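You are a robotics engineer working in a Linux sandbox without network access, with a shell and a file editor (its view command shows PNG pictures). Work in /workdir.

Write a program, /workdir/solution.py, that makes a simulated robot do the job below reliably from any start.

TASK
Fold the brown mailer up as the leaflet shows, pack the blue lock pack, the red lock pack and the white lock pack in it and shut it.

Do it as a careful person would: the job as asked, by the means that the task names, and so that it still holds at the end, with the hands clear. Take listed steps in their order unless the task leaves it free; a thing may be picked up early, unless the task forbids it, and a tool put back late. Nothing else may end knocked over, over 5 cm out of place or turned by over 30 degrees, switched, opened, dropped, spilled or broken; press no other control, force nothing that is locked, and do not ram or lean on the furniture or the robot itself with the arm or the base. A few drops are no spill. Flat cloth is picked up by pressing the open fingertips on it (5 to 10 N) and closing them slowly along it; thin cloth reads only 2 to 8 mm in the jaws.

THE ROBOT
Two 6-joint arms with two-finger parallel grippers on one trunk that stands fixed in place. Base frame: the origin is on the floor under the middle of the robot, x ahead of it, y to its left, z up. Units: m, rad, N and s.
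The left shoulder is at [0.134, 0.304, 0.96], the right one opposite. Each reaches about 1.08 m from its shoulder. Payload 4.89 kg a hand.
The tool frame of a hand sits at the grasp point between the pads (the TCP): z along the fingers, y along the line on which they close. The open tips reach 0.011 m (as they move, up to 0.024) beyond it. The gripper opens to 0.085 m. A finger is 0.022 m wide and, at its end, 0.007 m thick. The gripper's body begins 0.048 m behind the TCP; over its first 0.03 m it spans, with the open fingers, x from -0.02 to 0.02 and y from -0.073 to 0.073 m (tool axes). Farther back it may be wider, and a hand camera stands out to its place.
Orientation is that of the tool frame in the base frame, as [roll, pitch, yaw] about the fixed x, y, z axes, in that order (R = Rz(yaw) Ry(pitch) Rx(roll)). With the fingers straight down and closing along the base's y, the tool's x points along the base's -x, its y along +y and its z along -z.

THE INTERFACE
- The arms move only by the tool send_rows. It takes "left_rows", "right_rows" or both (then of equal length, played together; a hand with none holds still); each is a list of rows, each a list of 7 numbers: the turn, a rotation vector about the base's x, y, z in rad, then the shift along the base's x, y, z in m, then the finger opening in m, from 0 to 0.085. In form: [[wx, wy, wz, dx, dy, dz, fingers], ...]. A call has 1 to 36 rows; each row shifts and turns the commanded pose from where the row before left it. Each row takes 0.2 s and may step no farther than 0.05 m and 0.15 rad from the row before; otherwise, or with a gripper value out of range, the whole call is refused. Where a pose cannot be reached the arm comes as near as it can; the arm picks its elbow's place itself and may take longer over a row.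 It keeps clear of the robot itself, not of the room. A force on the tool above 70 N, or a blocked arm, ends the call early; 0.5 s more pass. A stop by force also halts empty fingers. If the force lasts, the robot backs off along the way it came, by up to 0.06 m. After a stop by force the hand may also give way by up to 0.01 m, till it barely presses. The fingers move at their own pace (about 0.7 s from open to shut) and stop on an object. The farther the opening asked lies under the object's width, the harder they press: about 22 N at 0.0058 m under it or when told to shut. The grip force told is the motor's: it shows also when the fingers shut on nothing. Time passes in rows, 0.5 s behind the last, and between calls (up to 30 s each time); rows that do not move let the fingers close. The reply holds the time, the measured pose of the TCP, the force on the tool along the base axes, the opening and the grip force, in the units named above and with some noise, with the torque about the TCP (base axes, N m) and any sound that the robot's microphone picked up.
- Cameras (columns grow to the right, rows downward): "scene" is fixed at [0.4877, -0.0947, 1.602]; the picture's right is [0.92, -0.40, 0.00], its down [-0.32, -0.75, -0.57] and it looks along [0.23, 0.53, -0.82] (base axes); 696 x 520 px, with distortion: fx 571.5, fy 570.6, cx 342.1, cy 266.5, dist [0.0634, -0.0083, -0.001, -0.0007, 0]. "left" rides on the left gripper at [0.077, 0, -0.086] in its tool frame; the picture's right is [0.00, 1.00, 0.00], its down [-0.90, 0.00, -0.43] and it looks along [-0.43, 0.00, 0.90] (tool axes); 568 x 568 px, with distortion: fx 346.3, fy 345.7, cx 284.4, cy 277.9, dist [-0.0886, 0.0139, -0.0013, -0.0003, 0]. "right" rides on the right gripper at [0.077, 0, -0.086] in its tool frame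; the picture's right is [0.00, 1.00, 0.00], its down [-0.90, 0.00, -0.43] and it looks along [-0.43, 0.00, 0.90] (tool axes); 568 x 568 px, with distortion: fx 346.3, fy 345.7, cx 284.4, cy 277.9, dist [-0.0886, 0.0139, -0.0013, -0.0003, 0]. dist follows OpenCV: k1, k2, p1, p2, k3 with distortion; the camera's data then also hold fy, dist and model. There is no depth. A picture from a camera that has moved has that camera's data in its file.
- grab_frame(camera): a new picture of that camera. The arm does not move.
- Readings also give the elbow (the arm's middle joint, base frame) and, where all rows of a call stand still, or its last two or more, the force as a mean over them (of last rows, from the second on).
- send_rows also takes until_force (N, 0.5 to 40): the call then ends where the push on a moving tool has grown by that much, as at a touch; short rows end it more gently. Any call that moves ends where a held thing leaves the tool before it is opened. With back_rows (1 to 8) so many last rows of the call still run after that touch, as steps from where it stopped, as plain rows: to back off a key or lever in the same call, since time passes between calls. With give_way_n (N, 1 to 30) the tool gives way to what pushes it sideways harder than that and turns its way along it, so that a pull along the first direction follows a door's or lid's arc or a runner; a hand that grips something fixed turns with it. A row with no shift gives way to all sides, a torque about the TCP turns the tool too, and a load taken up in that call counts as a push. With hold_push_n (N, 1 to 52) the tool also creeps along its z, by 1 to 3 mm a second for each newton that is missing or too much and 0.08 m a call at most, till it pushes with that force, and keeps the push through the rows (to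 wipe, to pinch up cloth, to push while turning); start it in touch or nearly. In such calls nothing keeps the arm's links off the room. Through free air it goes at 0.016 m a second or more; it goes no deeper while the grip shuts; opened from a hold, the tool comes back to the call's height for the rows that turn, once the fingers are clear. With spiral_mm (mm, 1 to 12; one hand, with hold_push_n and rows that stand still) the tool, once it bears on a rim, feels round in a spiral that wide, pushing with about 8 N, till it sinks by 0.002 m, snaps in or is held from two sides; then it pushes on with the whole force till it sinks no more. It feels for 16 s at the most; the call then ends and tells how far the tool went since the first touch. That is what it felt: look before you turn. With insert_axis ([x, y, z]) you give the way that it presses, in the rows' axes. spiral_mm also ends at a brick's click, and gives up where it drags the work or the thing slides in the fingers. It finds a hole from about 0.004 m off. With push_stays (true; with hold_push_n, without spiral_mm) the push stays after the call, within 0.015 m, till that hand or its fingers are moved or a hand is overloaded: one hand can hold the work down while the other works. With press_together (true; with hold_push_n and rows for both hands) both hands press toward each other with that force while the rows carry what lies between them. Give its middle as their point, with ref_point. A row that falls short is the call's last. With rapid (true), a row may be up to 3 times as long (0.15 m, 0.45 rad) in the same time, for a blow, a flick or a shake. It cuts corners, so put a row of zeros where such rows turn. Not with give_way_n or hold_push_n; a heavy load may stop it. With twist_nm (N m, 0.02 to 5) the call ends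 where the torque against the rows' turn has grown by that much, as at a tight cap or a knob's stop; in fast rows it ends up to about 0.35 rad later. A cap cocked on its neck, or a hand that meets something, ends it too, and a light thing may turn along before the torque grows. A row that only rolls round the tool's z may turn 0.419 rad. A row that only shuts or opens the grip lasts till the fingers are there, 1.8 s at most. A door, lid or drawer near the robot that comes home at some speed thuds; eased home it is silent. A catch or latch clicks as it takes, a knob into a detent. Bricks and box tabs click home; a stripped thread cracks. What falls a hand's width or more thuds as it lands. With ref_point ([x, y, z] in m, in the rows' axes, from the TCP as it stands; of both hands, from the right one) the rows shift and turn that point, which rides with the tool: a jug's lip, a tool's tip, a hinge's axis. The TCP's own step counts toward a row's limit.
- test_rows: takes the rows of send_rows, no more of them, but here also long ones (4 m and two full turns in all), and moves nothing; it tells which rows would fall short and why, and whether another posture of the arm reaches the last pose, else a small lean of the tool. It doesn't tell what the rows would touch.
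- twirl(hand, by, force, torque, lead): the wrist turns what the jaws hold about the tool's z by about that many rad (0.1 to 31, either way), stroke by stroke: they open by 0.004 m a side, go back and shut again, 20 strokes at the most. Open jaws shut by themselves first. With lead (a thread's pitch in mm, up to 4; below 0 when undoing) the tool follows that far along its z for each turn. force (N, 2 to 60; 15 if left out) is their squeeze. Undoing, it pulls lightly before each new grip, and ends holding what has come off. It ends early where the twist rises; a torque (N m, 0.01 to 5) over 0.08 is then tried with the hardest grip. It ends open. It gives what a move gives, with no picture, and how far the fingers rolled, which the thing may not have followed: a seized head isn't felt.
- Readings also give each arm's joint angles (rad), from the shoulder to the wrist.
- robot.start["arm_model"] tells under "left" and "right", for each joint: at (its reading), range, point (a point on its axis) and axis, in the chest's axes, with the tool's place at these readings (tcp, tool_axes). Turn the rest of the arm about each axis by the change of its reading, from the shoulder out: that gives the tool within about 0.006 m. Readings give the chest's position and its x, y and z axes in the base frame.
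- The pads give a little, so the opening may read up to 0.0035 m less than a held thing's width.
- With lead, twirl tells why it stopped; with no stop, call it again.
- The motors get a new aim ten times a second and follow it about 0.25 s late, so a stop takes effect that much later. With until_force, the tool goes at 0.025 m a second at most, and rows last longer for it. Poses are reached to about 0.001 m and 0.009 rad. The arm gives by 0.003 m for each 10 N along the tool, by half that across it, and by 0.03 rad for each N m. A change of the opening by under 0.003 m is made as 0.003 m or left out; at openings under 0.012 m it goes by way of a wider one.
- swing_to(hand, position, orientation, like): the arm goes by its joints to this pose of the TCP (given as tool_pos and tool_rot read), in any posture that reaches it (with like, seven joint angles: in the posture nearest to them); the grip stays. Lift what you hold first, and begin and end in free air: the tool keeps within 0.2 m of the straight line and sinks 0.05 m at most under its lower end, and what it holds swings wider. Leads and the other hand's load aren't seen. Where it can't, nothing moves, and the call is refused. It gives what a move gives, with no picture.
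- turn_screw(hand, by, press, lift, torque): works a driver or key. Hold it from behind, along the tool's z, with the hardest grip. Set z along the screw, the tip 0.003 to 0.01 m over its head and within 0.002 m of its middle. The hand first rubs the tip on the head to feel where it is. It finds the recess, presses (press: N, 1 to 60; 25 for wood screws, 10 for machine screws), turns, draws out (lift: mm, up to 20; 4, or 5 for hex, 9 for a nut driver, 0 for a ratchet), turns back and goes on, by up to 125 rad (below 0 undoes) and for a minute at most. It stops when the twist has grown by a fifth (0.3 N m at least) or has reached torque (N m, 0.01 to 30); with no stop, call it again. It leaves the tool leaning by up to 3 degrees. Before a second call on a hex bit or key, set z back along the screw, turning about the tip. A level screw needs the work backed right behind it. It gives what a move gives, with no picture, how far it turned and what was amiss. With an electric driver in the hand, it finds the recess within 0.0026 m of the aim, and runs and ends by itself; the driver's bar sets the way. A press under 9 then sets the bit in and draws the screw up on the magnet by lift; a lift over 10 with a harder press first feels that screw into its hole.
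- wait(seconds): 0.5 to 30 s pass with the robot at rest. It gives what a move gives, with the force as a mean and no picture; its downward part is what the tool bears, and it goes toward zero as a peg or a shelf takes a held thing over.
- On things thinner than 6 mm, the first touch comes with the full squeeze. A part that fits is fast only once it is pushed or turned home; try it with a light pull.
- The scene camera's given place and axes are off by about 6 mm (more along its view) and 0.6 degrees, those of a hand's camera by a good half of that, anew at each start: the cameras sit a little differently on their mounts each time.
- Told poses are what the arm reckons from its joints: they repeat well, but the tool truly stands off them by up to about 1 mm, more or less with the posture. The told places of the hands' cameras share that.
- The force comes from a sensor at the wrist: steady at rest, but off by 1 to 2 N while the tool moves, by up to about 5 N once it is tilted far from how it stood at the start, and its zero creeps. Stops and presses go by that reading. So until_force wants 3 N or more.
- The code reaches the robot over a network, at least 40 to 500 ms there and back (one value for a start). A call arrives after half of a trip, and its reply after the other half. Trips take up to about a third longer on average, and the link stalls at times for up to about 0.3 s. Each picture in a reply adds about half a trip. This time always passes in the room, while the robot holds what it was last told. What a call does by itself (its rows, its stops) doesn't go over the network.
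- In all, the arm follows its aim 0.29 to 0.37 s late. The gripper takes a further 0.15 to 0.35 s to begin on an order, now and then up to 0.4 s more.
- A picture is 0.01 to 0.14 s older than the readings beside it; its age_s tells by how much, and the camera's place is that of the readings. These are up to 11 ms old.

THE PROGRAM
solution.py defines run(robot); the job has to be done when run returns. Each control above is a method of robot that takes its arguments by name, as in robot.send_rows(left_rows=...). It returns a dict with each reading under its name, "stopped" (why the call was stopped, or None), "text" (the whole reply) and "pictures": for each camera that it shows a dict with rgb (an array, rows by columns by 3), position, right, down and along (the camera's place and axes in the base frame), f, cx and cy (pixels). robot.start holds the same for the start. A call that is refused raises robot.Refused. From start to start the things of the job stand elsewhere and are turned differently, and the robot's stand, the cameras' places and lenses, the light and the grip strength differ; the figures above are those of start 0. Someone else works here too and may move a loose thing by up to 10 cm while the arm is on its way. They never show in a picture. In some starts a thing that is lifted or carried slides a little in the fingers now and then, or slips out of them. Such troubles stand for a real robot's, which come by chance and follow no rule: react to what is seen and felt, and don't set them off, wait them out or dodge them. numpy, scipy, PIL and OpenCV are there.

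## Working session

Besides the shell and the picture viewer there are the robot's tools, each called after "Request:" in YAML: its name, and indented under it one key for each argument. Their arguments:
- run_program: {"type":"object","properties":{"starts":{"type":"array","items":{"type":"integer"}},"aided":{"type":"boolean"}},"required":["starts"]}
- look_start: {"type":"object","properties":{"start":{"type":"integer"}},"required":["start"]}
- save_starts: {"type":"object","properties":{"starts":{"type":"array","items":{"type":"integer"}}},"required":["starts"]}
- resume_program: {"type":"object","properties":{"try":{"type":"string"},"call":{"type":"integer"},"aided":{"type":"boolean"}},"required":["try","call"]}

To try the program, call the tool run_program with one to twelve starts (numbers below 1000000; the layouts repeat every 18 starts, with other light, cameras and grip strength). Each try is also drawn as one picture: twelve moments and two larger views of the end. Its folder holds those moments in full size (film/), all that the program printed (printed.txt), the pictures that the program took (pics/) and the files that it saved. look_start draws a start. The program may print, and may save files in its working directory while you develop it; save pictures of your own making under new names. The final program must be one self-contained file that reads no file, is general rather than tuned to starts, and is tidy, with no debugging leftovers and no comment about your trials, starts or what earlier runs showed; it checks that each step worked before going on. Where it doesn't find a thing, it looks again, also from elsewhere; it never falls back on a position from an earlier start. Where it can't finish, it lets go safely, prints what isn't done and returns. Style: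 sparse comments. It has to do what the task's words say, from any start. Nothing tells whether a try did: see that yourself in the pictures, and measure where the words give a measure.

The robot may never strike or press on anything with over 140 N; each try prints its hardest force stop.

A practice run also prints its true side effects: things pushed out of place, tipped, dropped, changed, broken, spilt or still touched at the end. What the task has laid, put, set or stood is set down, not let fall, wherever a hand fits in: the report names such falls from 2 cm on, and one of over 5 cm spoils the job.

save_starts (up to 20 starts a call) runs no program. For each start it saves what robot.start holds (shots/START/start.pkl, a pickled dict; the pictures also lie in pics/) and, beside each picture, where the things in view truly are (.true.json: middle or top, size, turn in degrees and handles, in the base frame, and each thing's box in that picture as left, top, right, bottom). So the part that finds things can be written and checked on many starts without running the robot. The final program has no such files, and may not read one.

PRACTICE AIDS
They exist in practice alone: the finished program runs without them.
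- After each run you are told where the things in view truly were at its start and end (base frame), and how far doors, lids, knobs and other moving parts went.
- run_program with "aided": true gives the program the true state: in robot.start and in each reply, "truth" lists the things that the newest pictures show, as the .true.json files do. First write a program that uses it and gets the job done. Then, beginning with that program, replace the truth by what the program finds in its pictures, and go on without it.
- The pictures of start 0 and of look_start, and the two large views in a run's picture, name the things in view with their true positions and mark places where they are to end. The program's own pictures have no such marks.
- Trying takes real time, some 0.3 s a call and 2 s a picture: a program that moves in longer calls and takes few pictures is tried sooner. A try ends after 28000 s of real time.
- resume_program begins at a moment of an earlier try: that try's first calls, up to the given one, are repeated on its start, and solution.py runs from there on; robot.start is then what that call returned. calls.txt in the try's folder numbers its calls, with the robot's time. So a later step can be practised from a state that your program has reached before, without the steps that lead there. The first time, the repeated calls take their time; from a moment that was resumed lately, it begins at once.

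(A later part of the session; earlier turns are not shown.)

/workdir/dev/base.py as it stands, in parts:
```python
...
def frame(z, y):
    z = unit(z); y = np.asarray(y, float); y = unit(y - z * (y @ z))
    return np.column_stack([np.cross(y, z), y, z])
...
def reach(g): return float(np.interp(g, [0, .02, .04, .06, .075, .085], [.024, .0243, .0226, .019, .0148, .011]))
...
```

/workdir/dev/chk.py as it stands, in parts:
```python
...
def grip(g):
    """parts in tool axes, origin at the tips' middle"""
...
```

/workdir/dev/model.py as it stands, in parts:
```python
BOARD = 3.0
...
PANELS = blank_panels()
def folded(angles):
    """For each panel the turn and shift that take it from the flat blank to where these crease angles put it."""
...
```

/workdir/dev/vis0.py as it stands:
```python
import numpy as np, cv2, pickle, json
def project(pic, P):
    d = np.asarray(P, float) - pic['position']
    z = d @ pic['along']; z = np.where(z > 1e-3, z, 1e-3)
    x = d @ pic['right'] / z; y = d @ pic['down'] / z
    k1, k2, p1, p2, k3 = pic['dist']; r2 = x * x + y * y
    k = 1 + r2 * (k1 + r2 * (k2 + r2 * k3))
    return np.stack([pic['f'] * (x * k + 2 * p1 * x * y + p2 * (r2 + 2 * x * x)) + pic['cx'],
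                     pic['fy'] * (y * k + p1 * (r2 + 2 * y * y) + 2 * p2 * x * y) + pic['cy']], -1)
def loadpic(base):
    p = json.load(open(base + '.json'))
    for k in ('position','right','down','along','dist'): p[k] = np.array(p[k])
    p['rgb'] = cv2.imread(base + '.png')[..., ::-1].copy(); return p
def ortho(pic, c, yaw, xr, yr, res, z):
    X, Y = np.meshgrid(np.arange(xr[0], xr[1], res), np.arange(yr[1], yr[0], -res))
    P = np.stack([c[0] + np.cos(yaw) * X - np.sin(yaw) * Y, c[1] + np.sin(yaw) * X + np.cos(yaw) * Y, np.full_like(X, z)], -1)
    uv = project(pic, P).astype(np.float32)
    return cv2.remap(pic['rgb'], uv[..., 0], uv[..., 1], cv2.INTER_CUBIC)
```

View /workdir/dev/lay.png

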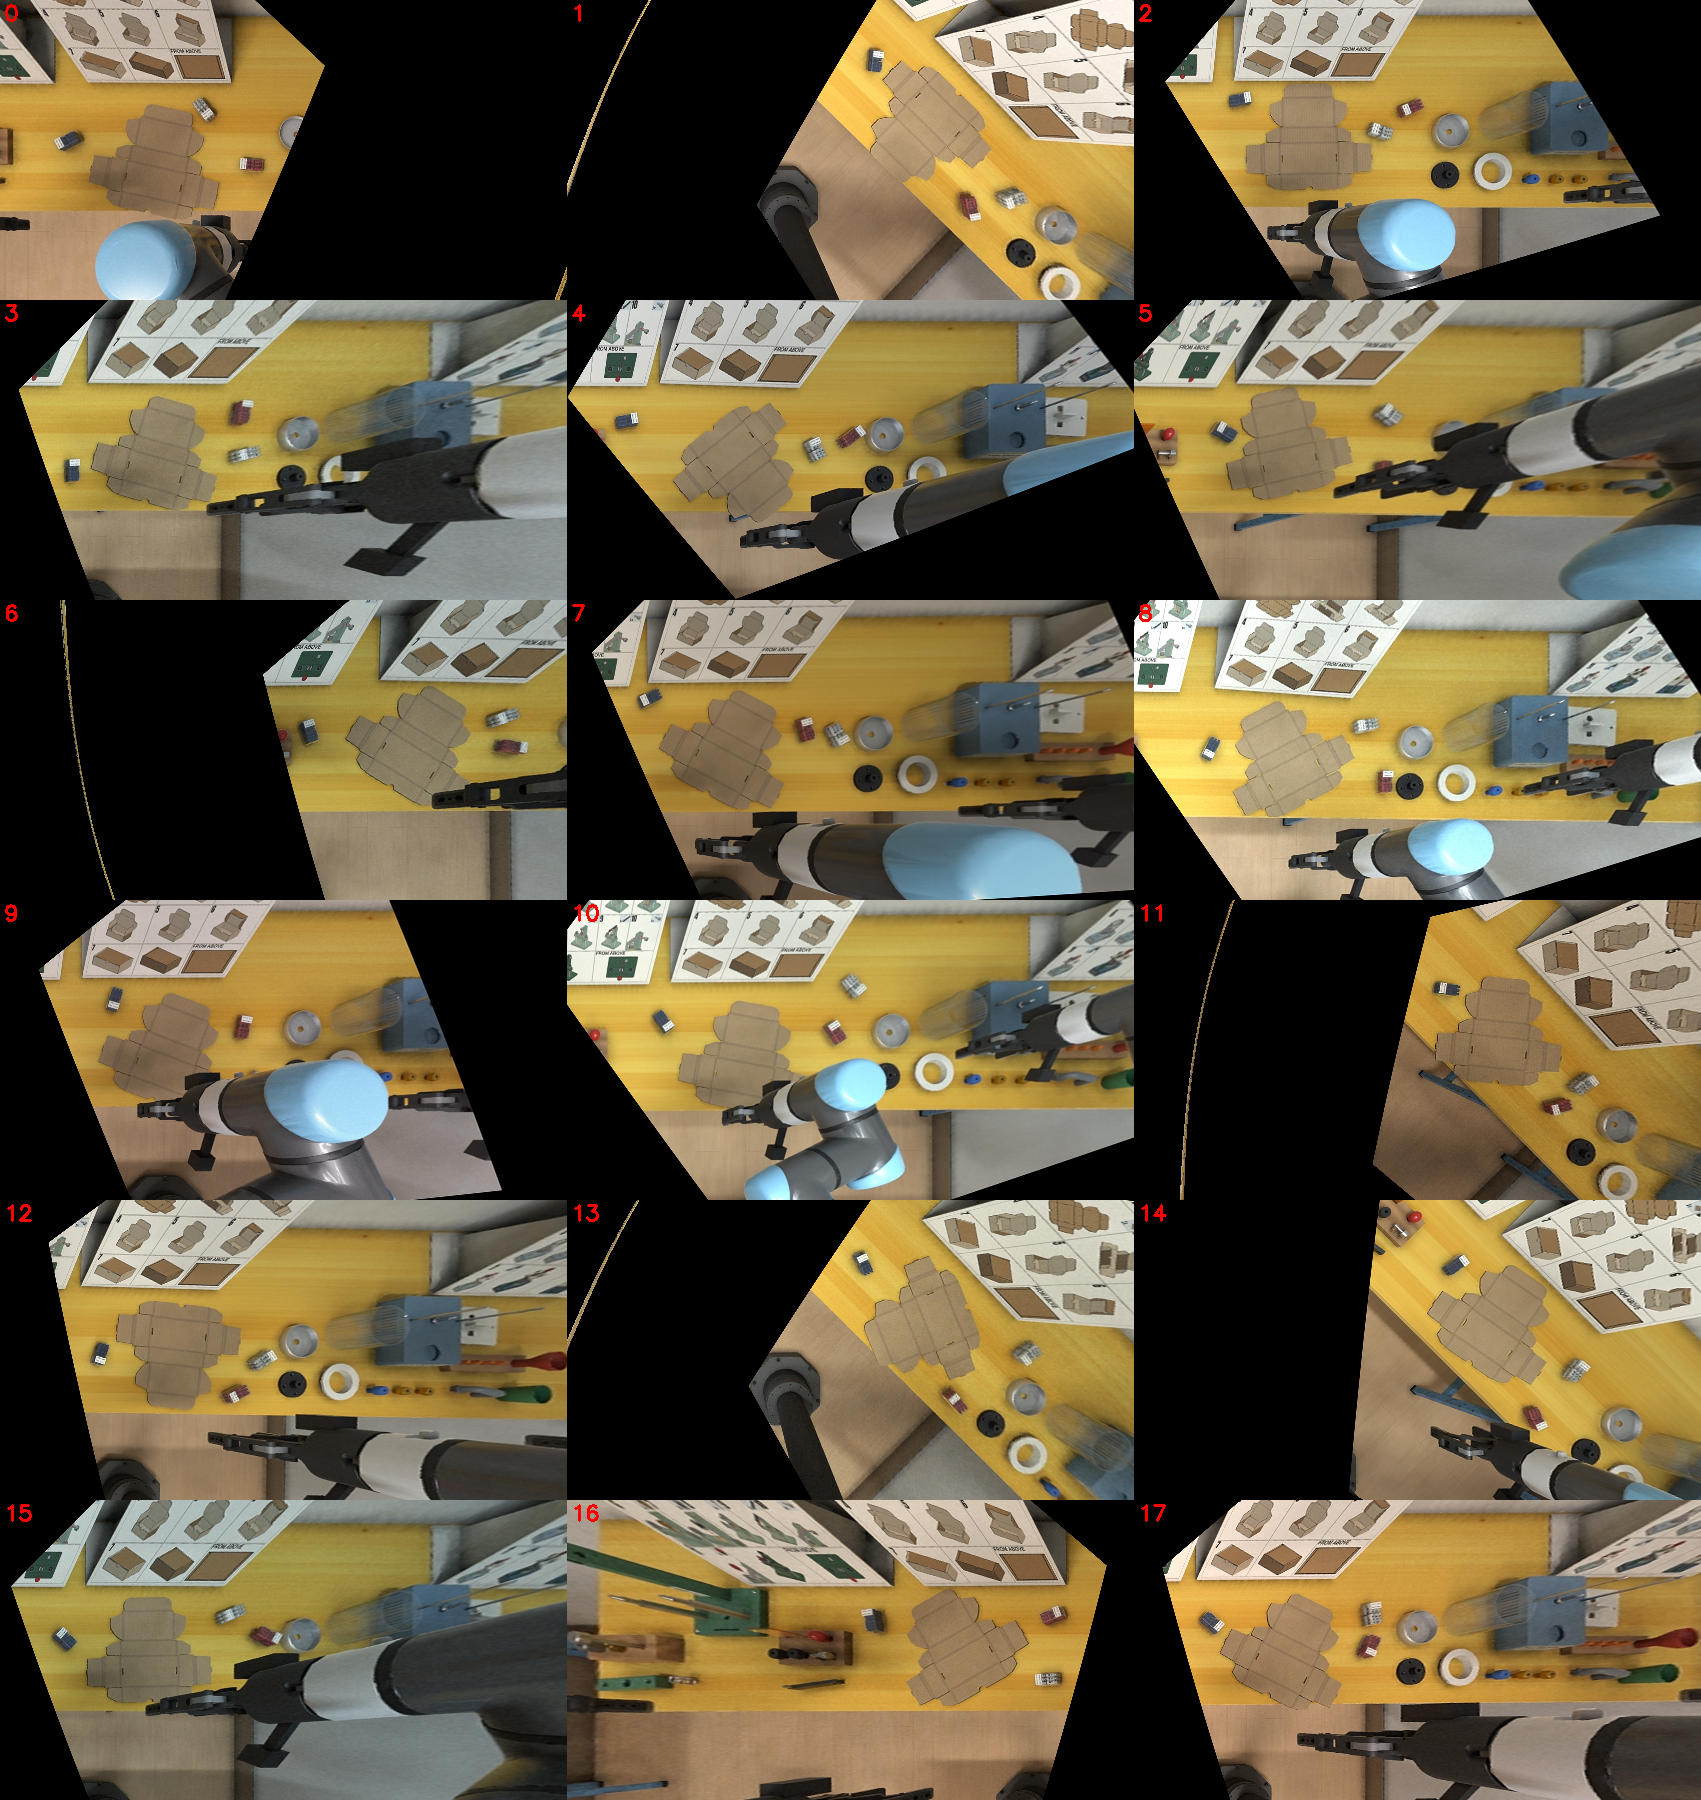

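```bash
cd /workdir; python3 - <<'E'
import pickle,numpy as np,json,cv2
s=pickle.load(open('shots/1/start.pkl','rb'))
print(list(s)); a=s['arm_model']['left']
for k,v in a.items(): print(k,np.round(np.array(v,float),3).tolist())
print({k:(v if k!='rgb' else v.shape) for k,v in s['pictures']['left'].items()})
d=json.load(open('shots/1/pics/000_scene.true.json')); d=d.get('things',d) if isinstance(d,dict) else d
for t in d:
    if 'mailer' not in t['name'] or t['name']=='brown mailer': print(t)
import sys; sys.path.insert(0,'dev')
from vis0 import *
for k in range(18):
    s=pickle.load(open(f'shots/{k}/start.pkl','rb')); out=[]
    d=json.load(open(f'shots/{k}/pics/000_scene.true.json')); d=d.get('things',d) if isinstance(d,dict) else d
    m=[t for t in d if t['name']=='brown mailer'][0]
    for c in ('scene','left','right'):
        im=cv2.blur(s['pictures'][c]['rgb'].astype(np.float32),(3,3))+4; y=np.log(im[...,1]/im[...,2]); r=np.log(im[...,0]/im[...,1])
        Y=y>0.75
        uv=project(loadpic(f'shots/{k}/pics/000_{c}'),np.array(m['centre'])).astype(int); ok=5<uv[0]<im.shape[1]-5 and 5<uv[1]<im.shape[0]-5
        out.append(f"{c[0]} Y {np.percentile(y[Y],[5,50]).round(2) if Y.sum()>500 else '-'} r{np.median(r[Y]) if Y.sum()>500 else 0:.2f} card "+(f"{np.median(y[uv[1]-5:uv[1]+5,uv[0]-5:uv[0]+5]):.2f},{np.median(r[uv[1]-5:uv[1]+5,uv[0]-5:uv[0]+5]):.2f}" if ok else '-'))
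    print(k,' | '.join(out))
E
```

```text
['stopped', 'text', 'time', 'left_tool_pos', 'left_tool_rot', 'left_ft_force', 'left_moment', 'left_finger_gap', 'left_grasp_force', 'left_joint angles', 'left_elbow', 'right_tool_pos', 'right_tool_rot', 'right_ft_force', 'right_moment', 'right_finger_gap', 'right_grasp_force', 'right_joint angles', 'right_elbow', 'chest position', 'chest axes', 'pictures', 'arm_model']
at [0.491, 0.388, 0.0, 1.447, 1.835, 1.571, 0.491]
range [[-2.967, 2.967], [-1.658, 1.955], [0.0, 0.0], [0.035, 2.862], [-1.152, 4.765], [-2.967, 2.967], [-3.054, 3.054]]
point [[0.06, 0.42, 0.0], [-0.005, 0.298, 0.0], [-0.005, 0.298, 0.0], [0.199, 0.338, 0.393], [0.532, 0.16, 0.291], [0.472, 0.048, 0.291], [0.561, 0.0, 0.191]]
axis [[0.0, 0.0, -1.0], [0.471, 0.882, 0.0], [0.0, 0.0, 0.0], [0.471, 0.882, 0.0], [-0.471, -0.882, 0.0], [0.882, -0.471, -0.0], [0.0, -0.0, 1.0]]
slides [0.0, 0.0, 0.0, 0.0, 0.0, 0.0, 0.0]
tcp [0.561, 0.0, 0.049]
tool_axes [[-1.0, 0.0, 0.0], [0.0, 1.0, 0.0], [-0.0, 0.0, -1.0]]
{'position': array([4.8450e-01, 5.0000e-04, 1.0949e+00]), 'right': array([2.e-04, 1.e+00, 9.e-04]), 'down': array([ 9.032e-01, -5.000e-04,  4.291e-01]), 'along': array([ 4.291e-01,  7.000e-04, -9.032e-01]), 'f': 346.3, 'cx': 284.4, 'cy': 277.9, 'fy': 345.7, 'dist': array([-0.0886,  0.0139, -0.0013, -0.0003,  0.    ]), 'model': 'radial', 'age_s': 0.041, 'rgb': (568, 568, 3)}
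{'name': 'brown mailer', 'centre': [0.859, -0.258, 0.741], 'size': [0.176, 0.093, 0.003], 'yaw': 45.0, 'tilt': 0, 'foot_top_z': [0.74, 0.743], 'box': [224, 287, 317, 368]}
{'name': 'blue lock pack', 'centre': [1.023, -0.069, 0.751], 'size': [0.034, 0.066, 0.022], 'yaw': 84.0, 'tilt': 0, 'foot_top_z': [0.74, 0.762], 'box': [188, 426, 248, 476]}
{'name': 'red lock pack', 'centre': [0.593, -0.337, 0.751], 'size': [0.034, 0.066, 0.022], 'yaw': -80.0, 'tilt': 0, 'foot_top_z': [0.74, 0.762], 'box': [363, 235, 399, 261]}
{'name': 'white lock pack', 'centre': [0.616, -0.461, 0.751], 'size': [0.034, 0.066, 0.022], 'yaw': -163.0, 'tilt': 0, 'foot_top_z': [0.74, 0.762], 'box': [321, 211, 355, 235]}
{'name': 'black rotor', 'centre': [0.447, -0.496, 0.749], 'size': [0.08, 0.08, 0.018], 'yaw': -123.0, 'tilt': 0, 'foot_top_z': [0.74, 0.758], 'box': [376, 189, 412, 209]}
{'name': 'round metal liner', 'centre': [0.532, -0.595, 0.748], 'size': [0.1, 0.1, 0.016], 'yaw': -135.0, 'tilt': 0, 'foot_top_z': [0.74, 0.756], 'box': [318, 175, 361, 202]}
{'name': 'white baffle ring', 'centre': [0.359, -0.599, 0.746], 'size': [0.109, 0.109, 0.012], 'yaw': -135.0, 'tilt': 0, 'foot_top_z': [0.74, 0.752], 'box': [377, 159, 423, 182]}
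{'name': 'clear drum', 'centre': [0.45, -0.719, 0.78], 'size': [0.109, 0.109, 0.08], 'yaw': -135.0, 'tilt': 0, 'foot_top_z': [0.74, 0.82], 'box': [319, 124, 364, 173]}
0 s Y [0.77 0.84] r0.25 card 0.30,0.22 | l Y [0.76 0.84] r0.23 card 0.28,0.19 | r Y [0.76 0.82] r0.21 card 0.25,0.16
1 s Y [0.76 0.82] r0.23 card 0.28,0.17 | l Y [0.77 0.85] r0.19 card 0.12,0.05 | r Y [0.76 0.81] r0.19 card 0.26,0.14
2 s Y [0.76 0.82] r0.21 card 0.27,0.17 | l Y [0.76 0.84] r0.21 card 0.27,0.15 | r Y [0.75 0.79] r0.13 card 0.22,0.06
3 s Y [0.75 0.81] r0.15 card 0.26,0.10 | l Y [0.75 0.8 ] r0.13 card 0.23,0.07 | r Y [0.76 0.81] r0.19 card 0.28,0.14
4 s Y [0.75 0.8 ] r0.19 card 0.24,0.13 | l Y [0.76 0.82] r0.21 card 0.26,0.15 | r Y [0.76 0.8 ] r0.19 card -
5 s Y [0.76 0.83] r0.20 card 0.28,0.15 | l Y [0.76 0.83] r0.18 card 0.18,0.06 | r Y [0.76 0.81] r0.18 card -
6 s Y [0.75 0.8 ] r0.14 card 0.24,0.08 | l Y [0.77 0.83] r0.20 card 0.29,0.15 | r Y [0.76 0.84] r0.16 card 0.22,0.05
7 s Y [0.78 0.86] r0.23 card 0.31,0.19 | l Y [0.76 0.82] r0.15 card 0.14,0.03 | r Y [0.75 0.8 ] r0.19 card -
8 s Y [0.76 0.8 ] r0.16 card 0.24,0.10 | l Y [0.76 0.79] r0.16 card 0.20,0.08 | r Y [0.75 0.78] r0.13 card 0.19,0.05
9 s Y [0.76 0.81] r0.24 card 0.26,0.20 | l Y [0.76 0.8 ] r0.20 card 0.24,0.15 | r Y [0.75 0.79] r0.20 card 0.25,0.15
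10 s Y [0.76 0.81] r0.18 card 0.27,0.14 | l Y [0.76 0.82] r0.19 card 0.28,0.15 | r Y [0.76 0.81] r0.20 card -
11 s Y [0.8 0.9] r0.25 card 0.35,0.20 | l Y [0.77 0.88] r0.24 card 0.31,0.18 | r Y [0.77 0.87] r0.23 card 0.34,0.17
12 s Y [0.76 0.84] r0.21 card 0.28,0.16 | l Y [0.77 0.87] r0.25 card 0.31,0.21 | r Y [0.76 0.81] r0.21 card 0.27,0.16
13 s Y [0.77 0.85] r0.20 card 0.32,0.14 | l Y [0.76 0.86] r0.24 card 0.07,0.07 | r Y [0.76 0.82] r0.21 card 0.29,0.15
14 s Y [0.76 0.84] r0.20 card 0.29,0.14 | l Y [0.76 0.84] r0.19 card 0.27,0.13 | r Y [0.78 0.86] r0.28 card 0.29,0.18
15 s Y [0.75 0.8 ] r0.13 card 0.24,0.08 | l Y [0.76 0.83] r0.18 card 0.26,0.12 | r Y [0.76 0.81] r0.14 card -
16 s Y [0.78 0.88] r0.26 card 0.33,0.20 | l Y [0.76 0.82] r0.21 card 0.28,0.16 | r Y [0.76 0.87] r0.22 card 0.27,0.16
17 s Y [0.77 0.84] r0.27 card 0.31,0.23 | l Y [0.76 0.82] r0.20 card 0.28,0.15 | r Y [0.76 0.81] r0.20 card -
```

```bash
cd /workdir; cp dev/core.py dev/core_old.py; cat > dev/core.py <<'E'
import math
import re

import cv2
import numpy as np
from scipy.spatial.distance import cdist
from scipy.spatial.transform import Rotation

# Lengths are in mm and angles in degrees, except where the robot is spoken to.
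HANDS = ('left', 'right')
HAND = {-1: 'left', 1: 'right'}
SIDE = {'left': -1, 'right': 1}
OTHER = {'left': 'right', 'right': 'left'}
ALONG_X, UP = np.array([1.0, 0.0, 0.0]), np.array([0.0, 0.0, 1.0])
OPEN = 85.0


class Trouble(Exception):
    pass


def vec(*a):
    return np.array(a, float)


def norm(v):
    return float(np.linalg.norm(v))


def sin(a):
    return math.sin(math.radians(a))


def cos(a):
    return math.cos(math.radians(a))


def heading(a):
    return vec(cos(a), sin(a), 0)


def bearing(v):
    return math.degrees(math.atan2(v[1], v[0]))


def wrap(a):
    return (a + 180) % 360 - 180


def arc(a, b, step=8):
    return np.linspace(a, b, max(1, math.ceil(abs(b - a) / step)) + 1)[1:]


def turn(axis, a):
    """The rotation about a unit axis."""
    x, y, z = axis
    K = np.array([[0, -z, y], [z, 0, -x], [-y, x, 0]], float)
    return np.eye(3) + sin(a) * K + (1 - cos(a)) * K @ K


def tool(camera, lean_to=0.0, lean=0.0):
    """Fingers down with the camera towards one bearing, then leant so that the wrist goes towards another."""
    return turn(heading(lean_to + 90), lean) @ np.column_stack([heading(camera), heading(camera - 90), -UP])


def tool_angles(R):
    lean, lean_to = math.degrees(math.acos(np.clip(-R[2, 2], -1, 1))), bearing(-R[:, 2])
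    return bearing(turn(heading(lean_to + 90), -lean) @ R[:, 0]), lean_to, lean


def tip_length(gap):
    return float(np.interp(gap, [0, 20, 40, 60, 75, 85], [24, 24.3, 22.6, 19, 14.8, 11]))


class Pose:
    """A hand's pose, given by the point midway between its fingertips."""

    def __init__(self, tip, R, gap):
        self.tip, self.R, self.gap = np.asarray(tip, float), R, float(gap)

    @property
    def tcp(self):
        return self.tip - self.R[:, 2] * tip_length(self.gap)

    def moved(self, d):
        return Pose(self.tip + d, self.R, self.gap)

    def back(self, d):
        return self.moved(-d * self.R[:, 2])

    def opened(self, gap):
        return Pose(self.tip, self.R, gap)

    def spheres(self):
        """Centres and radii of balls that stand for the hand; the last is its camera."""
        g = self.gap / 2
        finger = ((g + 4, -9, 12), (g + 5, -28, 13), (g + 16, -50, 19), (50, -80, 22))
        s = np.array([(0, k * y, z, r) for k in (-1, 1) for y, z, r in finger]
                     + [(0, 0, -90, 28), (0, 0, -145, 42), (0, 0, -195, 42), (0, 0, -255, 55), (-44, 0, -122, 25), (82, 0, -120, 27)])
        return self.tip + s[:, :3] @ self.R.T, s[:, 3]


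class Frame:
    """A frame that lies on the bench top."""

    def __init__(self, origin, yaw):
        self.o, self.yaw, self.R = np.asarray(origin, float), wrap(yaw), turn(UP, yaw)

    def at(self, *p):
        return self.o + np.asarray(p[0] if len(p) == 1 else (p + (0,))[:3], float) @ self.R.T

    def local(self, p):
        return (np.asarray(p, float) - self.o) @ self.R

    def pose(self, tip, R, gap):
        return Pose(self.at(tip), self.R @ R, gap)

    def sub(self, x, y, yaw=0.0):
        return Frame(self.at(x, y), self.yaw + yaw)

    def towards(self, goal, step=12.0, pivot=0.0):
        """Frames from this one to the goal, with the point at y = pivot going straight."""
        a, b, change = self.at(0, pivot), goal.at(0, pivot), wrap(goal.yaw - self.yaw)
        n = max(2, math.ceil(abs(change) / 4), math.ceil(norm(b - a) / step))
        return [Frame(a + (b - a) * t, self.yaw + change * t).sub(0, -pivot) for t in np.linspace(0, 1, n + 1)]


class Rig:
    """The two arms."""

    def __init__(self, robot):
        self.robot, self.last = robot, robot.start
        chest, axes = np.array(self.last['chest position']), np.array(self.last['chest axes'])
        self.base = {h: 1000 * (chest + np.array(self.last['arm_model'][h]['point'][0]) @ axes) for h in HANDS}
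        self.aim = {h: self.measured(h) for h in HANDS}
        self.bench, self.keep_off, self.carrying, self.clicks = 0.0, np.zeros((0, 3)), None, 0

    def gap(self, h):
        return 1000 * self.last[h + '_finger_gap']

    def force(self, h):
        return np.array(self.last.get(h + '_mean force', self.last[h + '_ft_force']))

    def measured(self, h, gap=None):
        R = Rotation.from_euler('xyz', self.last[h + '_tool_rot']).as_matrix()
        gap = min(OPEN, max(0.0, self.gap(h))) if gap is None else gap
        return Pose(1000 * np.array(self.last[h + '_tool_pos']) + R[:, 2] * tip_length(gap), R, gap)

    def home(self, h, point):
        return bearing(self.base[h] - point)

    def note(self, reply):
        self.last = reply
        self.clicks += len(re.findall(r'heard:[^\n]*click', reply['text']))

    def wait(self, seconds):
        self.note(self.robot.wait(seconds=seconds))

    def joints(self, h, pose):
        """Joint angles (rad) with the elbow up and the arm's corner points, or None out of reach."""
        s, z = SIDE[h], pose.R[:, 2]
        wrist = pose.tcp - 242 * z - self.base[h]
        far = math.hypot(wrist[0], wrist[1])
        if far < 170:
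            return None
        swing = math.atan2(wrist[1], wrist[0]) - s * math.asin(134 / far)
        out, across = vec(math.cos(swing), math.sin(swing), 0), s * vec(-math.sin(swing), math.cos(swing), 0)
        pitch = math.atan2(z @ out, -z[2])
        link = out * math.cos(pitch) + UP * math.sin(pitch)
        knee = wrist - 100 * link
        c = ((knee @ out) ** 2 + knee[2] ** 2 - 425 ** 2 - 392 ** 2) / (2 * 425 * 392)
        if abs(c) > 0.995:
            return None
        q3 = math.acos(c)
        q2 = math.atan2(knee @ out, knee[2]) - math.atan2(392 * math.sin(q3), 425 + 392 * c)
        q6 = s * math.atan2(link @ -pose.R[:, 1] * -1, -link @ pose.R[:, 0])
        q = vec(s * swing, q2, q3, q2 + q3 + pitch, math.acos(np.clip(z @ across, -1, 1)), q6)
        elbow = 425 * (out * math.sin(q2) + UP * math.cos(q2))
        return q, self.base[h] + np.array([elbow, knee - 134 * across, knee, wrist])

    def ease(self, h, *poses):
        """How far (rad) the joints keep from their limits and from a stretched arm or wrist; negative out of reach."""
        worst, before = 1.0, None
        for pose in poses:
            found = self.joints(h, pose)
            if found is None:
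                return -1.0
            q = found[0]
            jump = before is not None and abs(q[5] - before) > math.pi
            worst, before = min(worst, q[2] - 0.2, 2.8 - q[2], q[3] + 1.05, 4.65 - q[3], q[4] - 0.1, 2.9 - q[4], 2.98 - abs(q[5]), 1 - 2 * jump), q[5]
        return worst

    def move(self, h, *poses, step=45.0, swing=8.0, rest=0, **options):
        """Goes through the poses in straight lines and tells why it was stopped, if it was."""
        rows, reached, a = [], [], self.aim[h]
        for b in poses:
            w = Rotation.from_matrix(b.R @ a.R.T).as_rotvec()
            n = max(1, math.ceil(max(norm(b.tip - a.tip), norm(b.tcp - a.tcp)) / step - 1e-6), math.ceil(math.degrees(norm(w)) / swing - 1e-6))
            before = a
            for i in range(1, n + 1):
                now = Pose(a.tip + (b.tip - a.tip) * i / n, Rotation.from_rotvec(w * i / n).as_matrix() @ a.R, b.gap)
                shift = (b.tcp - a.tcp) / n if a.gap != b.gap else now.tcp - before.tcp
                rows.append([float(x) for x in (*(w / n), *(shift / 1000), b.gap / 1000)])
                reached.append(now)
                before = now
            a = b
        moving = len(rows)
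        rows += [[0.0] * 6 + [a.gap / 1000]] * rest
        reached += [a] * rest
        for i in range(0, len(rows), 36):
            self.note(self.robot.send_rows(**{h + '_rows': rows[i:i + 36]}, **options))
            aim = self.aim[h] = reached[min(i + 36, len(rows)) - 1]
            stopped = self.last['stopped']
            if stopped:
                other = self.aim[OTHER[h]]
                self.aim = {k: self.measured(k, self.aim[k].gap) for k in HANDS}
                if 'left the tool' not in stopped or self.carrying:
                    return stopped
                # Fingers that only press on the card are sometimes taken for a grip.
                if norm(other.tip - self.aim[OTHER[h]].tip) > 2:
                    self.move(OTHER[h], other, step=5)
                row = re.search(r'row (\d+)', stopped)
                todo = reached[min(i + (int(row[1]) if row else 1), moving - 1):moving]
                return self.move(h, *todo, step=step, swing=swing, rest=rest, **options)
            there = self.measured(h, aim.gap)
            if norm(there.tcp - aim.tcp) > 5 + norm(self.force(h)):
                self.aim[h] = there
                return 'out of reach'
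        return None

    def go(self, h, *poses, **options):
        stopped = self.move(h, *poses, **options)
        if stopped:
            raise Trouble(f'the {h} hand was stopped: {stopped}')

    def route(self, h, a, b):
        """Poses from a to b that turn the camera the way round that the wrist allows."""
        ends = []
        for p in (a, b):
            camera, lean_to, lean = tool_angles(p.R)
            found, home = self.joints(h, p), self.home(h, p.tcp - 242 * p.R[:, 2])
            ends.append((camera, -SIDE[h] * math.degrees(found[0][5]) if found else wrap(camera - home), heading(lean_to) * lean, home))
        (c0, n0, l0, h0), (c1, n1, l1, h1) = ends
        change = n1 - n0 + wrap(h1 - h0)
        change += wrap(c1 - c0 - change)
        n = max(1, math.ceil((abs(change) + norm(l1 - l0)) / 10), math.ceil(max(abs(change), norm(l1 - l0)) / 8), math.ceil(norm(b.tip - a.tip) / 40))
        way = []
        for t in np.arange(1, n + 1) / n:
            lean = l0 + (l1 - l0) * t
            way.append(Pose(a.tip + (b.tip - a.tip) * t, tool(c0 + change * t, bearing(lean), norm(lean)), b.gap))
        return way

    def body(self, h, pose):
        """Balls for the hand, its wrist and its forearm."""
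        centres, radii = pose.spheres()
        found = self.joints(h, pose)
        if found is None:
            return centres, radii
        elbow, bend, knee, _ = found[1]
        arm = np.vstack([knee, np.linspace(bend, elbow, 6)])
        return np.vstack([centres, arm]), np.concatenate([radii, [58] * len(arm)])

    def clearance(self, h, pose):
        centres, radii = self.body(h, pose)
        if self.carrying == h:
            centres, radii = np.vstack([centres, pose.tip + np.outer([-22, 22], pose.R[:, 0])]), np.append(radii, [18, 18])
        others, sizes = self.body(OTHER[h], self.aim[OTHER[h]])
        points, sizes = np.vstack([others, self.keep_off]), np.concatenate([sizes, np.zeros(len(self.keep_off))])
        return (cdist(centres, points) - radii[:, None] - sizes).min()

    def travel(self, h, goal):
        """Goes through free air: straight if that is clear of the work and the other hand, else over or round."""
        a = self.aim[h]
        if norm(goal.tip - a.tip) < 0.1 and np.allclose(goal.R, a.R, atol=1e-3) and goal.gap == a.gap:
            return
        need = min(18, self.clearance(h, a) - 2, self.clearance(h, goal) - 2)
        ways = []
        for height, back in ((0, 0), (120, 0), (170, 0), (0, 120), (225, 0), (170, 120), (225, 120), (280, 60), (225, 220)):
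            via = [p.moved(UP * max(0, self.bench + height - p.tip[2]) + heading(self.home(h, goal.tip)) * back) for p in (a, goal)]
            stops = [a] + (via if height or back else []) + [goal]
            way = [p for u, v in zip(stops, stops[1:]) for p in self.route(h, u, v)]
            room = min(self.clearance(h, p) for p in way) - need
            ways.append((min(0, room) + 300 * min(0, self.ease(h, *way) - min(0, self.ease(h, a), self.ease(h, goal))), way))
            if ways[-1][0] == 0:
                break
        self.go(h, *max(ways, key=lambda w: w[0])[1], swing=8.5)
E
python3 - <<'E'
import numpy as np,pickle
exec(open('/workdir/dev/core_old.py').read()); old=Rig.joints; otool=tool; oturn=turn
exec(open('/workdir/dev/core.py').read())
class R: start=pickle.load(open('/workdir/shots/1/start.pkl','rb'))
rig=Rig(R); print(rig.base)
for h in HANDS:
    for a in ((10,30,20),(130,-60,40),(-100,170,35)):
        p=Pose(vec(600,-SIDE[h]*200,800),tool(*a),20); print(np.abs(tool(*a)-otool(*a)).max().round(9), (old(rig,h,p)[0]-rig.joints(h,p)[0]).round(4))
E
```

```text
{'left': array([ 60. , 420. , 960.1]), 'right': array([  60. , -420. ,  960.1])}
0.0 [0. 0. 0. 0. 0. 0.]
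0.0 [0. 0. 0. 0. 0. 0.]
0.0 [0. 0. 0. 0. 0. 0.]
0.0 [0. 0. 0. 0. 0. 0.]
0.0 [ 0.  0.  0.  0.  0. -0.]
0.0 [0. 0. 0. 0. 0. 0.]
```

```bash
cd /workdir; sed -i 's/link @ -pose.R\[:, 1\] \* -1/link @ pose.R[:, 1]/' dev/core.py
cat > dev/see.py <<'E'


class View:
    """One picture with its camera."""

    def __init__(self, picture, camera, mount, screens):
        self.picture, self.camera, self.mount = picture, camera, mount
        self.told = np.array([picture[k] for k in ('right', 'down', 'along')], float)
        self.eye = 1000 * np.array(picture['position'])
        centres, radii = screens
        apart = np.linalg.norm(centres - self.eye, axis=1) > radii + 5
        self.screens = centres[apart] - self.eye, radii[apart]
        self.rgb = np.asarray(picture['rgb'], np.float32)
        self.logs = np.log(cv2.GaussianBlur(self.rgb, (0, 0), 0.8) + 8)
        self.yellow = self.logs[..., 1] - self.logs[..., 2]

    def project(self, points, mount=None):
        mount = self.mount if mount is None else mount
        p = (points - self.eye) @ self.told.T
        p = p + np.cross(np.radians(mount[3:]), p) + mount[:3]
        z = np.maximum(p[..., 2], 1.0)
        x, y = np.clip(p[..., 0] / z, -1.3, 1.3), np.clip(p[..., 1] / z, -1.3, 1.3)
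        k1, k2, p1, p2, k3 = self.picture['dist']
        r2 = x * x + y * y
        k = 1 + r2 * (k1 + r2 * (k2 + r2 * k3))
        return np.stack([self.picture['f'] * (x * k + 2 * p1 * x * y + p2 * (r2 + 2 * x * x)) + self.picture['cx'],
                         self.picture['fy'] * (y * k + p1 * (r2 + 2 * y * y) + 2 * p2 * x * y) + self.picture['cy']], -1)

    def sees(self, points, margin=4):
        """Which points lie in the picture with no part of the robot before them."""
        flat = points.reshape(-1, 3)
        uv, rays = self.project(flat), flat - self.eye
        far = np.linalg.norm(rays, axis=1)
        seen = (uv > margin).all(1) & (uv < np.array(self.rgb.shape[1::-1]) - margin).all(1) & (rays @ self.told[2] > 20)
        for centre, radius in zip(*self.screens):
            along = rays @ centre / far
            seen &= (centre @ centre - along ** 2 > radius ** 2) | (along < 0) | (along > far)
        return seen.reshape(points.shape[:-1])

    def sample(self, image, uv):
        uv = uv.astype(np.float32)
        return cv2.remap(image, uv[..., 0], uv[..., 1], cv2.INTER_LINEAR, borderMode=cv2.BORDER_REPLICATE)


class Chart:
    """A square of the bench plane seen from above: where it is bare bench and where card."""

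    def __init__(self, views, frame, half, cell):
        self.frame, self.cell = frame, cell
        self.n = int(half / cell)
        x, y = np.meshgrid(*[cell * np.arange(-self.n, self.n + 1.0)] * 2)
        self.points = frame.at(np.stack([x, y, 0 * x], -1))
        self.layers = []
        for view in views:
            uv, seen = view.project(self.points), view.sees(self.points)
            yellow, logs = view.sample(view.yellow, uv), view.sample(view.logs, uv)
            bare = (yellow > 0.52) & (logs[..., 1] > 3.8)
            card = (yellow > 0.12) & ~bare & (np.abs(logs[..., 0] - logs[..., 1] - 0.15) < 0.2) & (logs[..., 1] > 3.6)
            self.layers.append((view, seen, seen & bare, seen & card))

    def cells(self, points):
        return self.frame.local(points)[..., :2] / self.cell + self.n

    def bare(self):
        """Cells that most of the views over them show as bare bench."""
        return 2 * sum(layer[2].astype(int) for layer in self.layers) > sum(layer[1].astype(int) for layer in self.layers)

    def seen(self):
        return np.any([layer[1] for layer in self.layers], 0)


def spot_mailer(views, middle, half, angles, yaws):
    """The pose near the middle at which the mailer's outline best parts card from bare bench, and how well."""
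    cell, n = 4.0, 75
    chart, best = Chart(views, Frame(middle, 0), half + n * cell, cell), (-1.0, None)
    shapes = [np.array([(x, y, BOARD) for x, y in PANELS[name][3]]) @ R.T + t for name, (R, t) in folded(angles).items()]
    for yaw in yaws:
        total = 0
        for view, _, bare, card in chart.layers:
            shadow = np.zeros((2 * n + 1, 2 * n + 1), np.uint8)
            for shape in shapes:
                p = Frame(middle, yaw).at(shape)
                p = view.eye + (p - view.eye) * ((view.eye[2] - middle[2]) / np.maximum(view.eye[2] - p[:, 2:], 50))
                cv2.fillPoly(shadow, [np.round((p - middle)[:, :2] / cell + n).astype(np.int32)], 1)
            ring = cv2.dilate(shadow, np.ones((9, 9))) - shadow
            rim = shadow - cv2.erode(shadow, np.ones((9, 9)))
            inside = (shadow / shadow.sum() + rim / rim.sum()).astype(np.float32) / 2
            total = total + cv2.matchTemplate(bare.astype(np.float32), (ring / ring.sum() - 1.5 * inside).astype(np.float32), cv2.TM_CCORR) \
                + cv2.matchTemplate(card.astype(np.float32), inside, cv2.TM_CCORR) * 0.6
        _, score, _, at = cv2.minMaxLoc(total / (1.6 * len(views)))
        if score > best[0]:
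            best = score, Frame(middle + cell * vec(at[0] + n - chart.n, at[1] + n - chart.n, 0), yaw)
    return best


def bench_edge(views, near, robot):
    """The frame on the bench's front edge, abreast of a point, with y into the bench."""
    chart = Chart(views, Frame(near, 0), 480, 2.0)
    bare = cv2.morphologyEx(chart.bare().astype(np.uint8), cv2.MORPH_OPEN, np.ones((3, 3)))
    inner = cv2.erode(chart.seen().astype(np.uint8), np.ones((7, 7))) > 0
    border = chart.points[(bare > cv2.erode(bare, np.ones((3, 3)))) & inner] - near
    solid = chart.points[cv2.erode(bare, np.ones((5, 5))) > 0][::20] - near
    if len(border) < 100 or len(solid) < 50:
        return None
    best = 0, 0.0, 0.0
    for a in bearing(near - robot) + np.arange(-88, 88, 0.5):
        depth, front = border @ heading(a), np.percentile(solid @ heading(a), 0.5)
        for offset in front - np.arange(0, 16, 2):
            best = max(best, (np.count_nonzero(np.abs(depth - offset) < 2.5), a, offset))
    count, a, offset = best
    if count < 70:
        return None
    edge = Frame(near + offset * heading(a), a - 90)
    for width in (4, 2.5, 2.5):
        p = edge.local(border + near)
        p = p[np.abs(p[:, 1]) < width]
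        slope, shift = np.polyfit(p[:, 0], p[:, 1], 1)
        edge = edge.sub(0, shift, math.degrees(slope))
    return edge.sub(0, -1)
E
cat > dev/off.py <<'E'
# offline helpers
import pickle, json, glob, time, sys
def load(*names):
    for n in names: exec(open(f'/workdir/dev/{n}.py').read(), globals())
load('core', 'model', 'see')
def start(k): return pickle.load(open(f'/workdir/shots/{k}/start.pkl', 'rb'))
def truth0(k):
    T = {}
    for c in ('scene', 'left', 'right'):
        d = json.load(open(f'/workdir/shots/{k}/pics/000_{c}.true.json')); d = d.get('things', d) if isinstance(d, dict) else d
        T.update({t['name']: t for t in d})
    return T
def tframe(t): return Frame(vec(1000 * t['centre'][0], 1000 * t['centre'][1], 740), t['yaw'])
class Start:
    def __init__(self, k): self.start = start(k)
def screens(rig):
    b = [rig.body(h, rig.aim[h]) for h in HANDS]
    return np.vstack([x[0] for x in b]), np.concatenate([x[1] for x in b])
E
cat > /tmp/v1.py <<'E'
exec(open('/workdir/dev/off.py').read())
for k in range(18):
    r=Start(k); rig=Rig(r); T=truth0(k); M=tframe(T['brown mailer']); t0=time.time()
    V=[View(r.start['pictures'][c],c,np.zeros(6),screens(rig)) for c in ('scene','left','right')]
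    s,F=spot_mailer(V[:1],vec(700,0,740),600,{},np.arange(0,360,5)); t1=time.time()
    E=bench_edge(V[:1],F.o,vec(0,0,740)); E2=bench_edge(V[1:],F.o,vec(0,0,740))
    print(k,round(s,2),M.local(F.o).round(),round(wrap(F.yaw-M.yaw)),round(t1-t0,1),[None if e is None else (round(e.yaw,1),round(e.o@e.R[:,1])) for e in (E,E2)],round(time.time()-t1,1))
E
python3 /tmp/v1.py
```

```text
0 0.69 [-19.  -4.   0.] -2 0.3 [(np.float64(-90.0), 569), (np.float64(-90.0), 569)] 0.2
1 0.85 [2. 1. 0.] 0 0.2 [(np.float64(-134.2), 577), (np.float64(-133.7), 573)] 0.2
2 0.87 [-5.  6.  0.] -1 0.2 [(np.float64(-90.0), 581), (np.float64(-89.3), 572)] 0.2
3 0.84 [-10.  -4.   0.] 1 0.2 [(np.float64(-90.0), 571), (np.float64(-90.1), 569)] 0.2
4 0.81 [4. 3. 0.] 1 0.2 [(np.float64(-90.0), 567), (np.float64(-89.7), 571)] 0.2
5 0.78 [ 0. -8.  0.] 2 0.2 [(np.float64(-90.5), 559), (np.float64(-90.3), 565)] 0.2
6 0.77 [14.  8.  0.] 2 0.2 [(np.float64(-89.6), 567), (np.float64(-90.3), 571)] 0.2
7 0.82 [ 2. -4.  0.] -2 0.2 [(np.float64(-89.7), 567), (np.float64(-90.0), 569)] 0.2
8 0.79 [-17. -16.   0.] 2 0.2 [(np.float64(-90.6), 546), (np.float64(-89.7), 575)] 0.2
9 0.73 [-8. 14.  0.] 1 0.2 [None, (np.float64(-89.7), 569)] 0.2
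10 0.7 [11.  5.  0.] 1 0.2 [(np.float64(-89.8), 573), (np.float64(-89.1), 575)] 0.2
11 0.81 [-4. -3.  0.] 0 0.2 [(np.float64(-135.0), 561), (np.float64(-135.2), 569)] 0.2
12 0.8 [ 4. 13.  0.] 1 0.2 [(np.float64(-90.9), 555), (np.float64(-90.2), 570)] 0.2
13 0.77 [ 9. -0.  0.] -2 0.2 [(np.float64(-134.6), 579), (np.float64(-134.4), 576)] 0.2
14 0.92 [-0. -1.  0.] 0 0.2 [(np.float64(-134.7), 565), (np.float64(-134.5), 573)] 0.2
15 0.75 [-3. -7.  0.] -1 0.2 [(np.float64(-90.5), 564), (np.float64(-90.0), 569)] 0.2
16 0.85 [-2. -3.  0.] 0 0.2 [(np.float64(-90.0), 569), (np.float64(-90.9), 569)] 0.2
17 0.76 [-10.  13.   0.] 2 0.2 [(np.float64(-89.5), 593), (np.float64(-89.9), 572)] 0.2
```

```bash
cd /workdir; cat > /tmp/v2.py <<'E'
exec(open('/workdir/dev/off.py').read())
for k in range(18):
    r=Start(k); rig=Rig(r); o=[]
    for h in HANDS:
        p=r.start['pictures'][h]; a=rig.aim[h]
        o.append(f"{((1000*p['position']-a.tcp)@a.R).round()} {(p['along']@a.R).round(2)} f{p['f']:.0f} {p['rgb'].shape[:2]}")
    print(k,*o, 'scene',(1000*r.start['pictures']['scene']['position']).round())
E
python3 /tmp/v2.py
```

```text
0 [ 76.   0. -86.] [-0.43  0.    0.9 ] f346 (568, 568) [ 77.   1. -86.] [-0.43 -0.    0.9 ] f346 (568, 568) scene [ 488.  -95. 1602.]
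1 [ 76.  -0. -86.] [-0.43  0.    0.9 ] f346 (568, 568) [ 77.   1. -86.] [-0.43  0.    0.9 ] f346 (568, 568) scene [1107.  388. 1341.]
2 [ 76.   0. -86.] [-0.43  0.    0.9 ] f346 (568, 568) [ 76.   1. -86.] [-0.43  0.    0.9 ] f346 (568, 568) scene [ 501.  708. 1578.]
3 [ 76.   0. -86.] [-0.43 -0.    0.9 ] f346 (568, 568) [ 77.   1. -86.] [-0.43 -0.    0.9 ] f346 (568, 568) scene [ 463. 1051. 1316.]
4 [ 76.  -0. -86.] [-0.43 -0.    0.9 ] f346 (568, 568) [ 77.   1. -86.] [-0.43  0.    0.9 ] f346 (568, 568) scene [ 381.  879. 1517.]
5 [ 76.   0. -86.] [-0.43 -0.    0.9 ] f346 (568, 568) [ 76.   1. -86.] [-0.43  0.    0.9 ] f346 (568, 568) scene [ 335. 1250. 1501.]
6 [ 76.  -0. -86.] [-0.43  0.    0.9 ] f346 (568, 568) [ 76.   1. -86.] [-0.43 -0.    0.9 ] f346 (568, 568) scene [ 515.  341. 1346.]
7 [ 76.  -0. -86.] [-0.43  0.    0.9 ] f346 (568, 568) [ 76.   1. -86.] [-0.43  0.    0.9 ] f346 (568, 568) scene [ 536.  881. 1521.]
8 [ 76.  -0. -86.] [-0.43 -0.    0.9 ] f346 (568, 568) [ 77.   1. -86.] [-0.43 -0.    0.9 ] f346 (568, 568) scene [ 328. 1015. 1800.]
9 [ 76.  -0. -86.] [-0.43  0.    0.9 ] f346 (568, 568) [ 76.   1. -86.] [-0.43  0.    0.9 ] f346 (568, 568) scene [ 532.  787. 1580.]
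10 [ 77.   0. -86.] [-0.43 -0.    0.9 ] f346 (568, 568) [ 76.   1. -86.] [-0.43  0.    0.9 ] f346 (568, 568) scene [ 328.  940. 1868.]
11 [ 76.   0. -86.] [-0.43  0.    0.9 ] f346 (568, 568) [ 77.   1. -86.] [-0.43  0.    0.9 ] f346 (568, 568) scene [ 876.  431. 1337.]
12 [ 76.  -0. -86.] [-0.43  0.    0.9 ] f346 (568, 568) [ 76.   1. -86.] [-0.43 -0.    0.9 ] f346 (568, 568) scene [ 620.  932. 1418.]
13 [ 76.  -0. -86.] [-0.43 -0.    0.9 ] f346 (568, 568) [ 76.   1. -86.] [-0.43 -0.    0.9 ] f346 (568, 568) scene [1157.  366. 1346.]
14 [ 76.  -0. -86.] [-0.43 -0.    0.9 ] f346 (568, 568) [ 76.   1. -86.] [-0.43 -0.    0.9 ] f346 (568, 568) scene [ 867.  706. 1619.]
15 [ 76.   0. -86.] [-0.43 -0.    0.9 ] f346 (568, 568) [ 76.   1. -85.] [-0.43 -0.    0.9 ] f346 (568, 568) scene [ 467. 1038. 1351.]
16 [ 76.  -0. -86.] [-0.43  0.    0.9 ] f346 (568, 568) [ 76.   1. -86.] [-0.43  0.    0.9 ] f346 (568, 568) scene [  524. -1046.  1374.]
17 [ 76.  -0. -86.] [-0.43  0.    0.9 ] f346 (568, 568) [ 77.   1. -85.] [-0.43  0.    0.9 ] f346 (568, 568) scene [ 539. 1028. 1362.]
```

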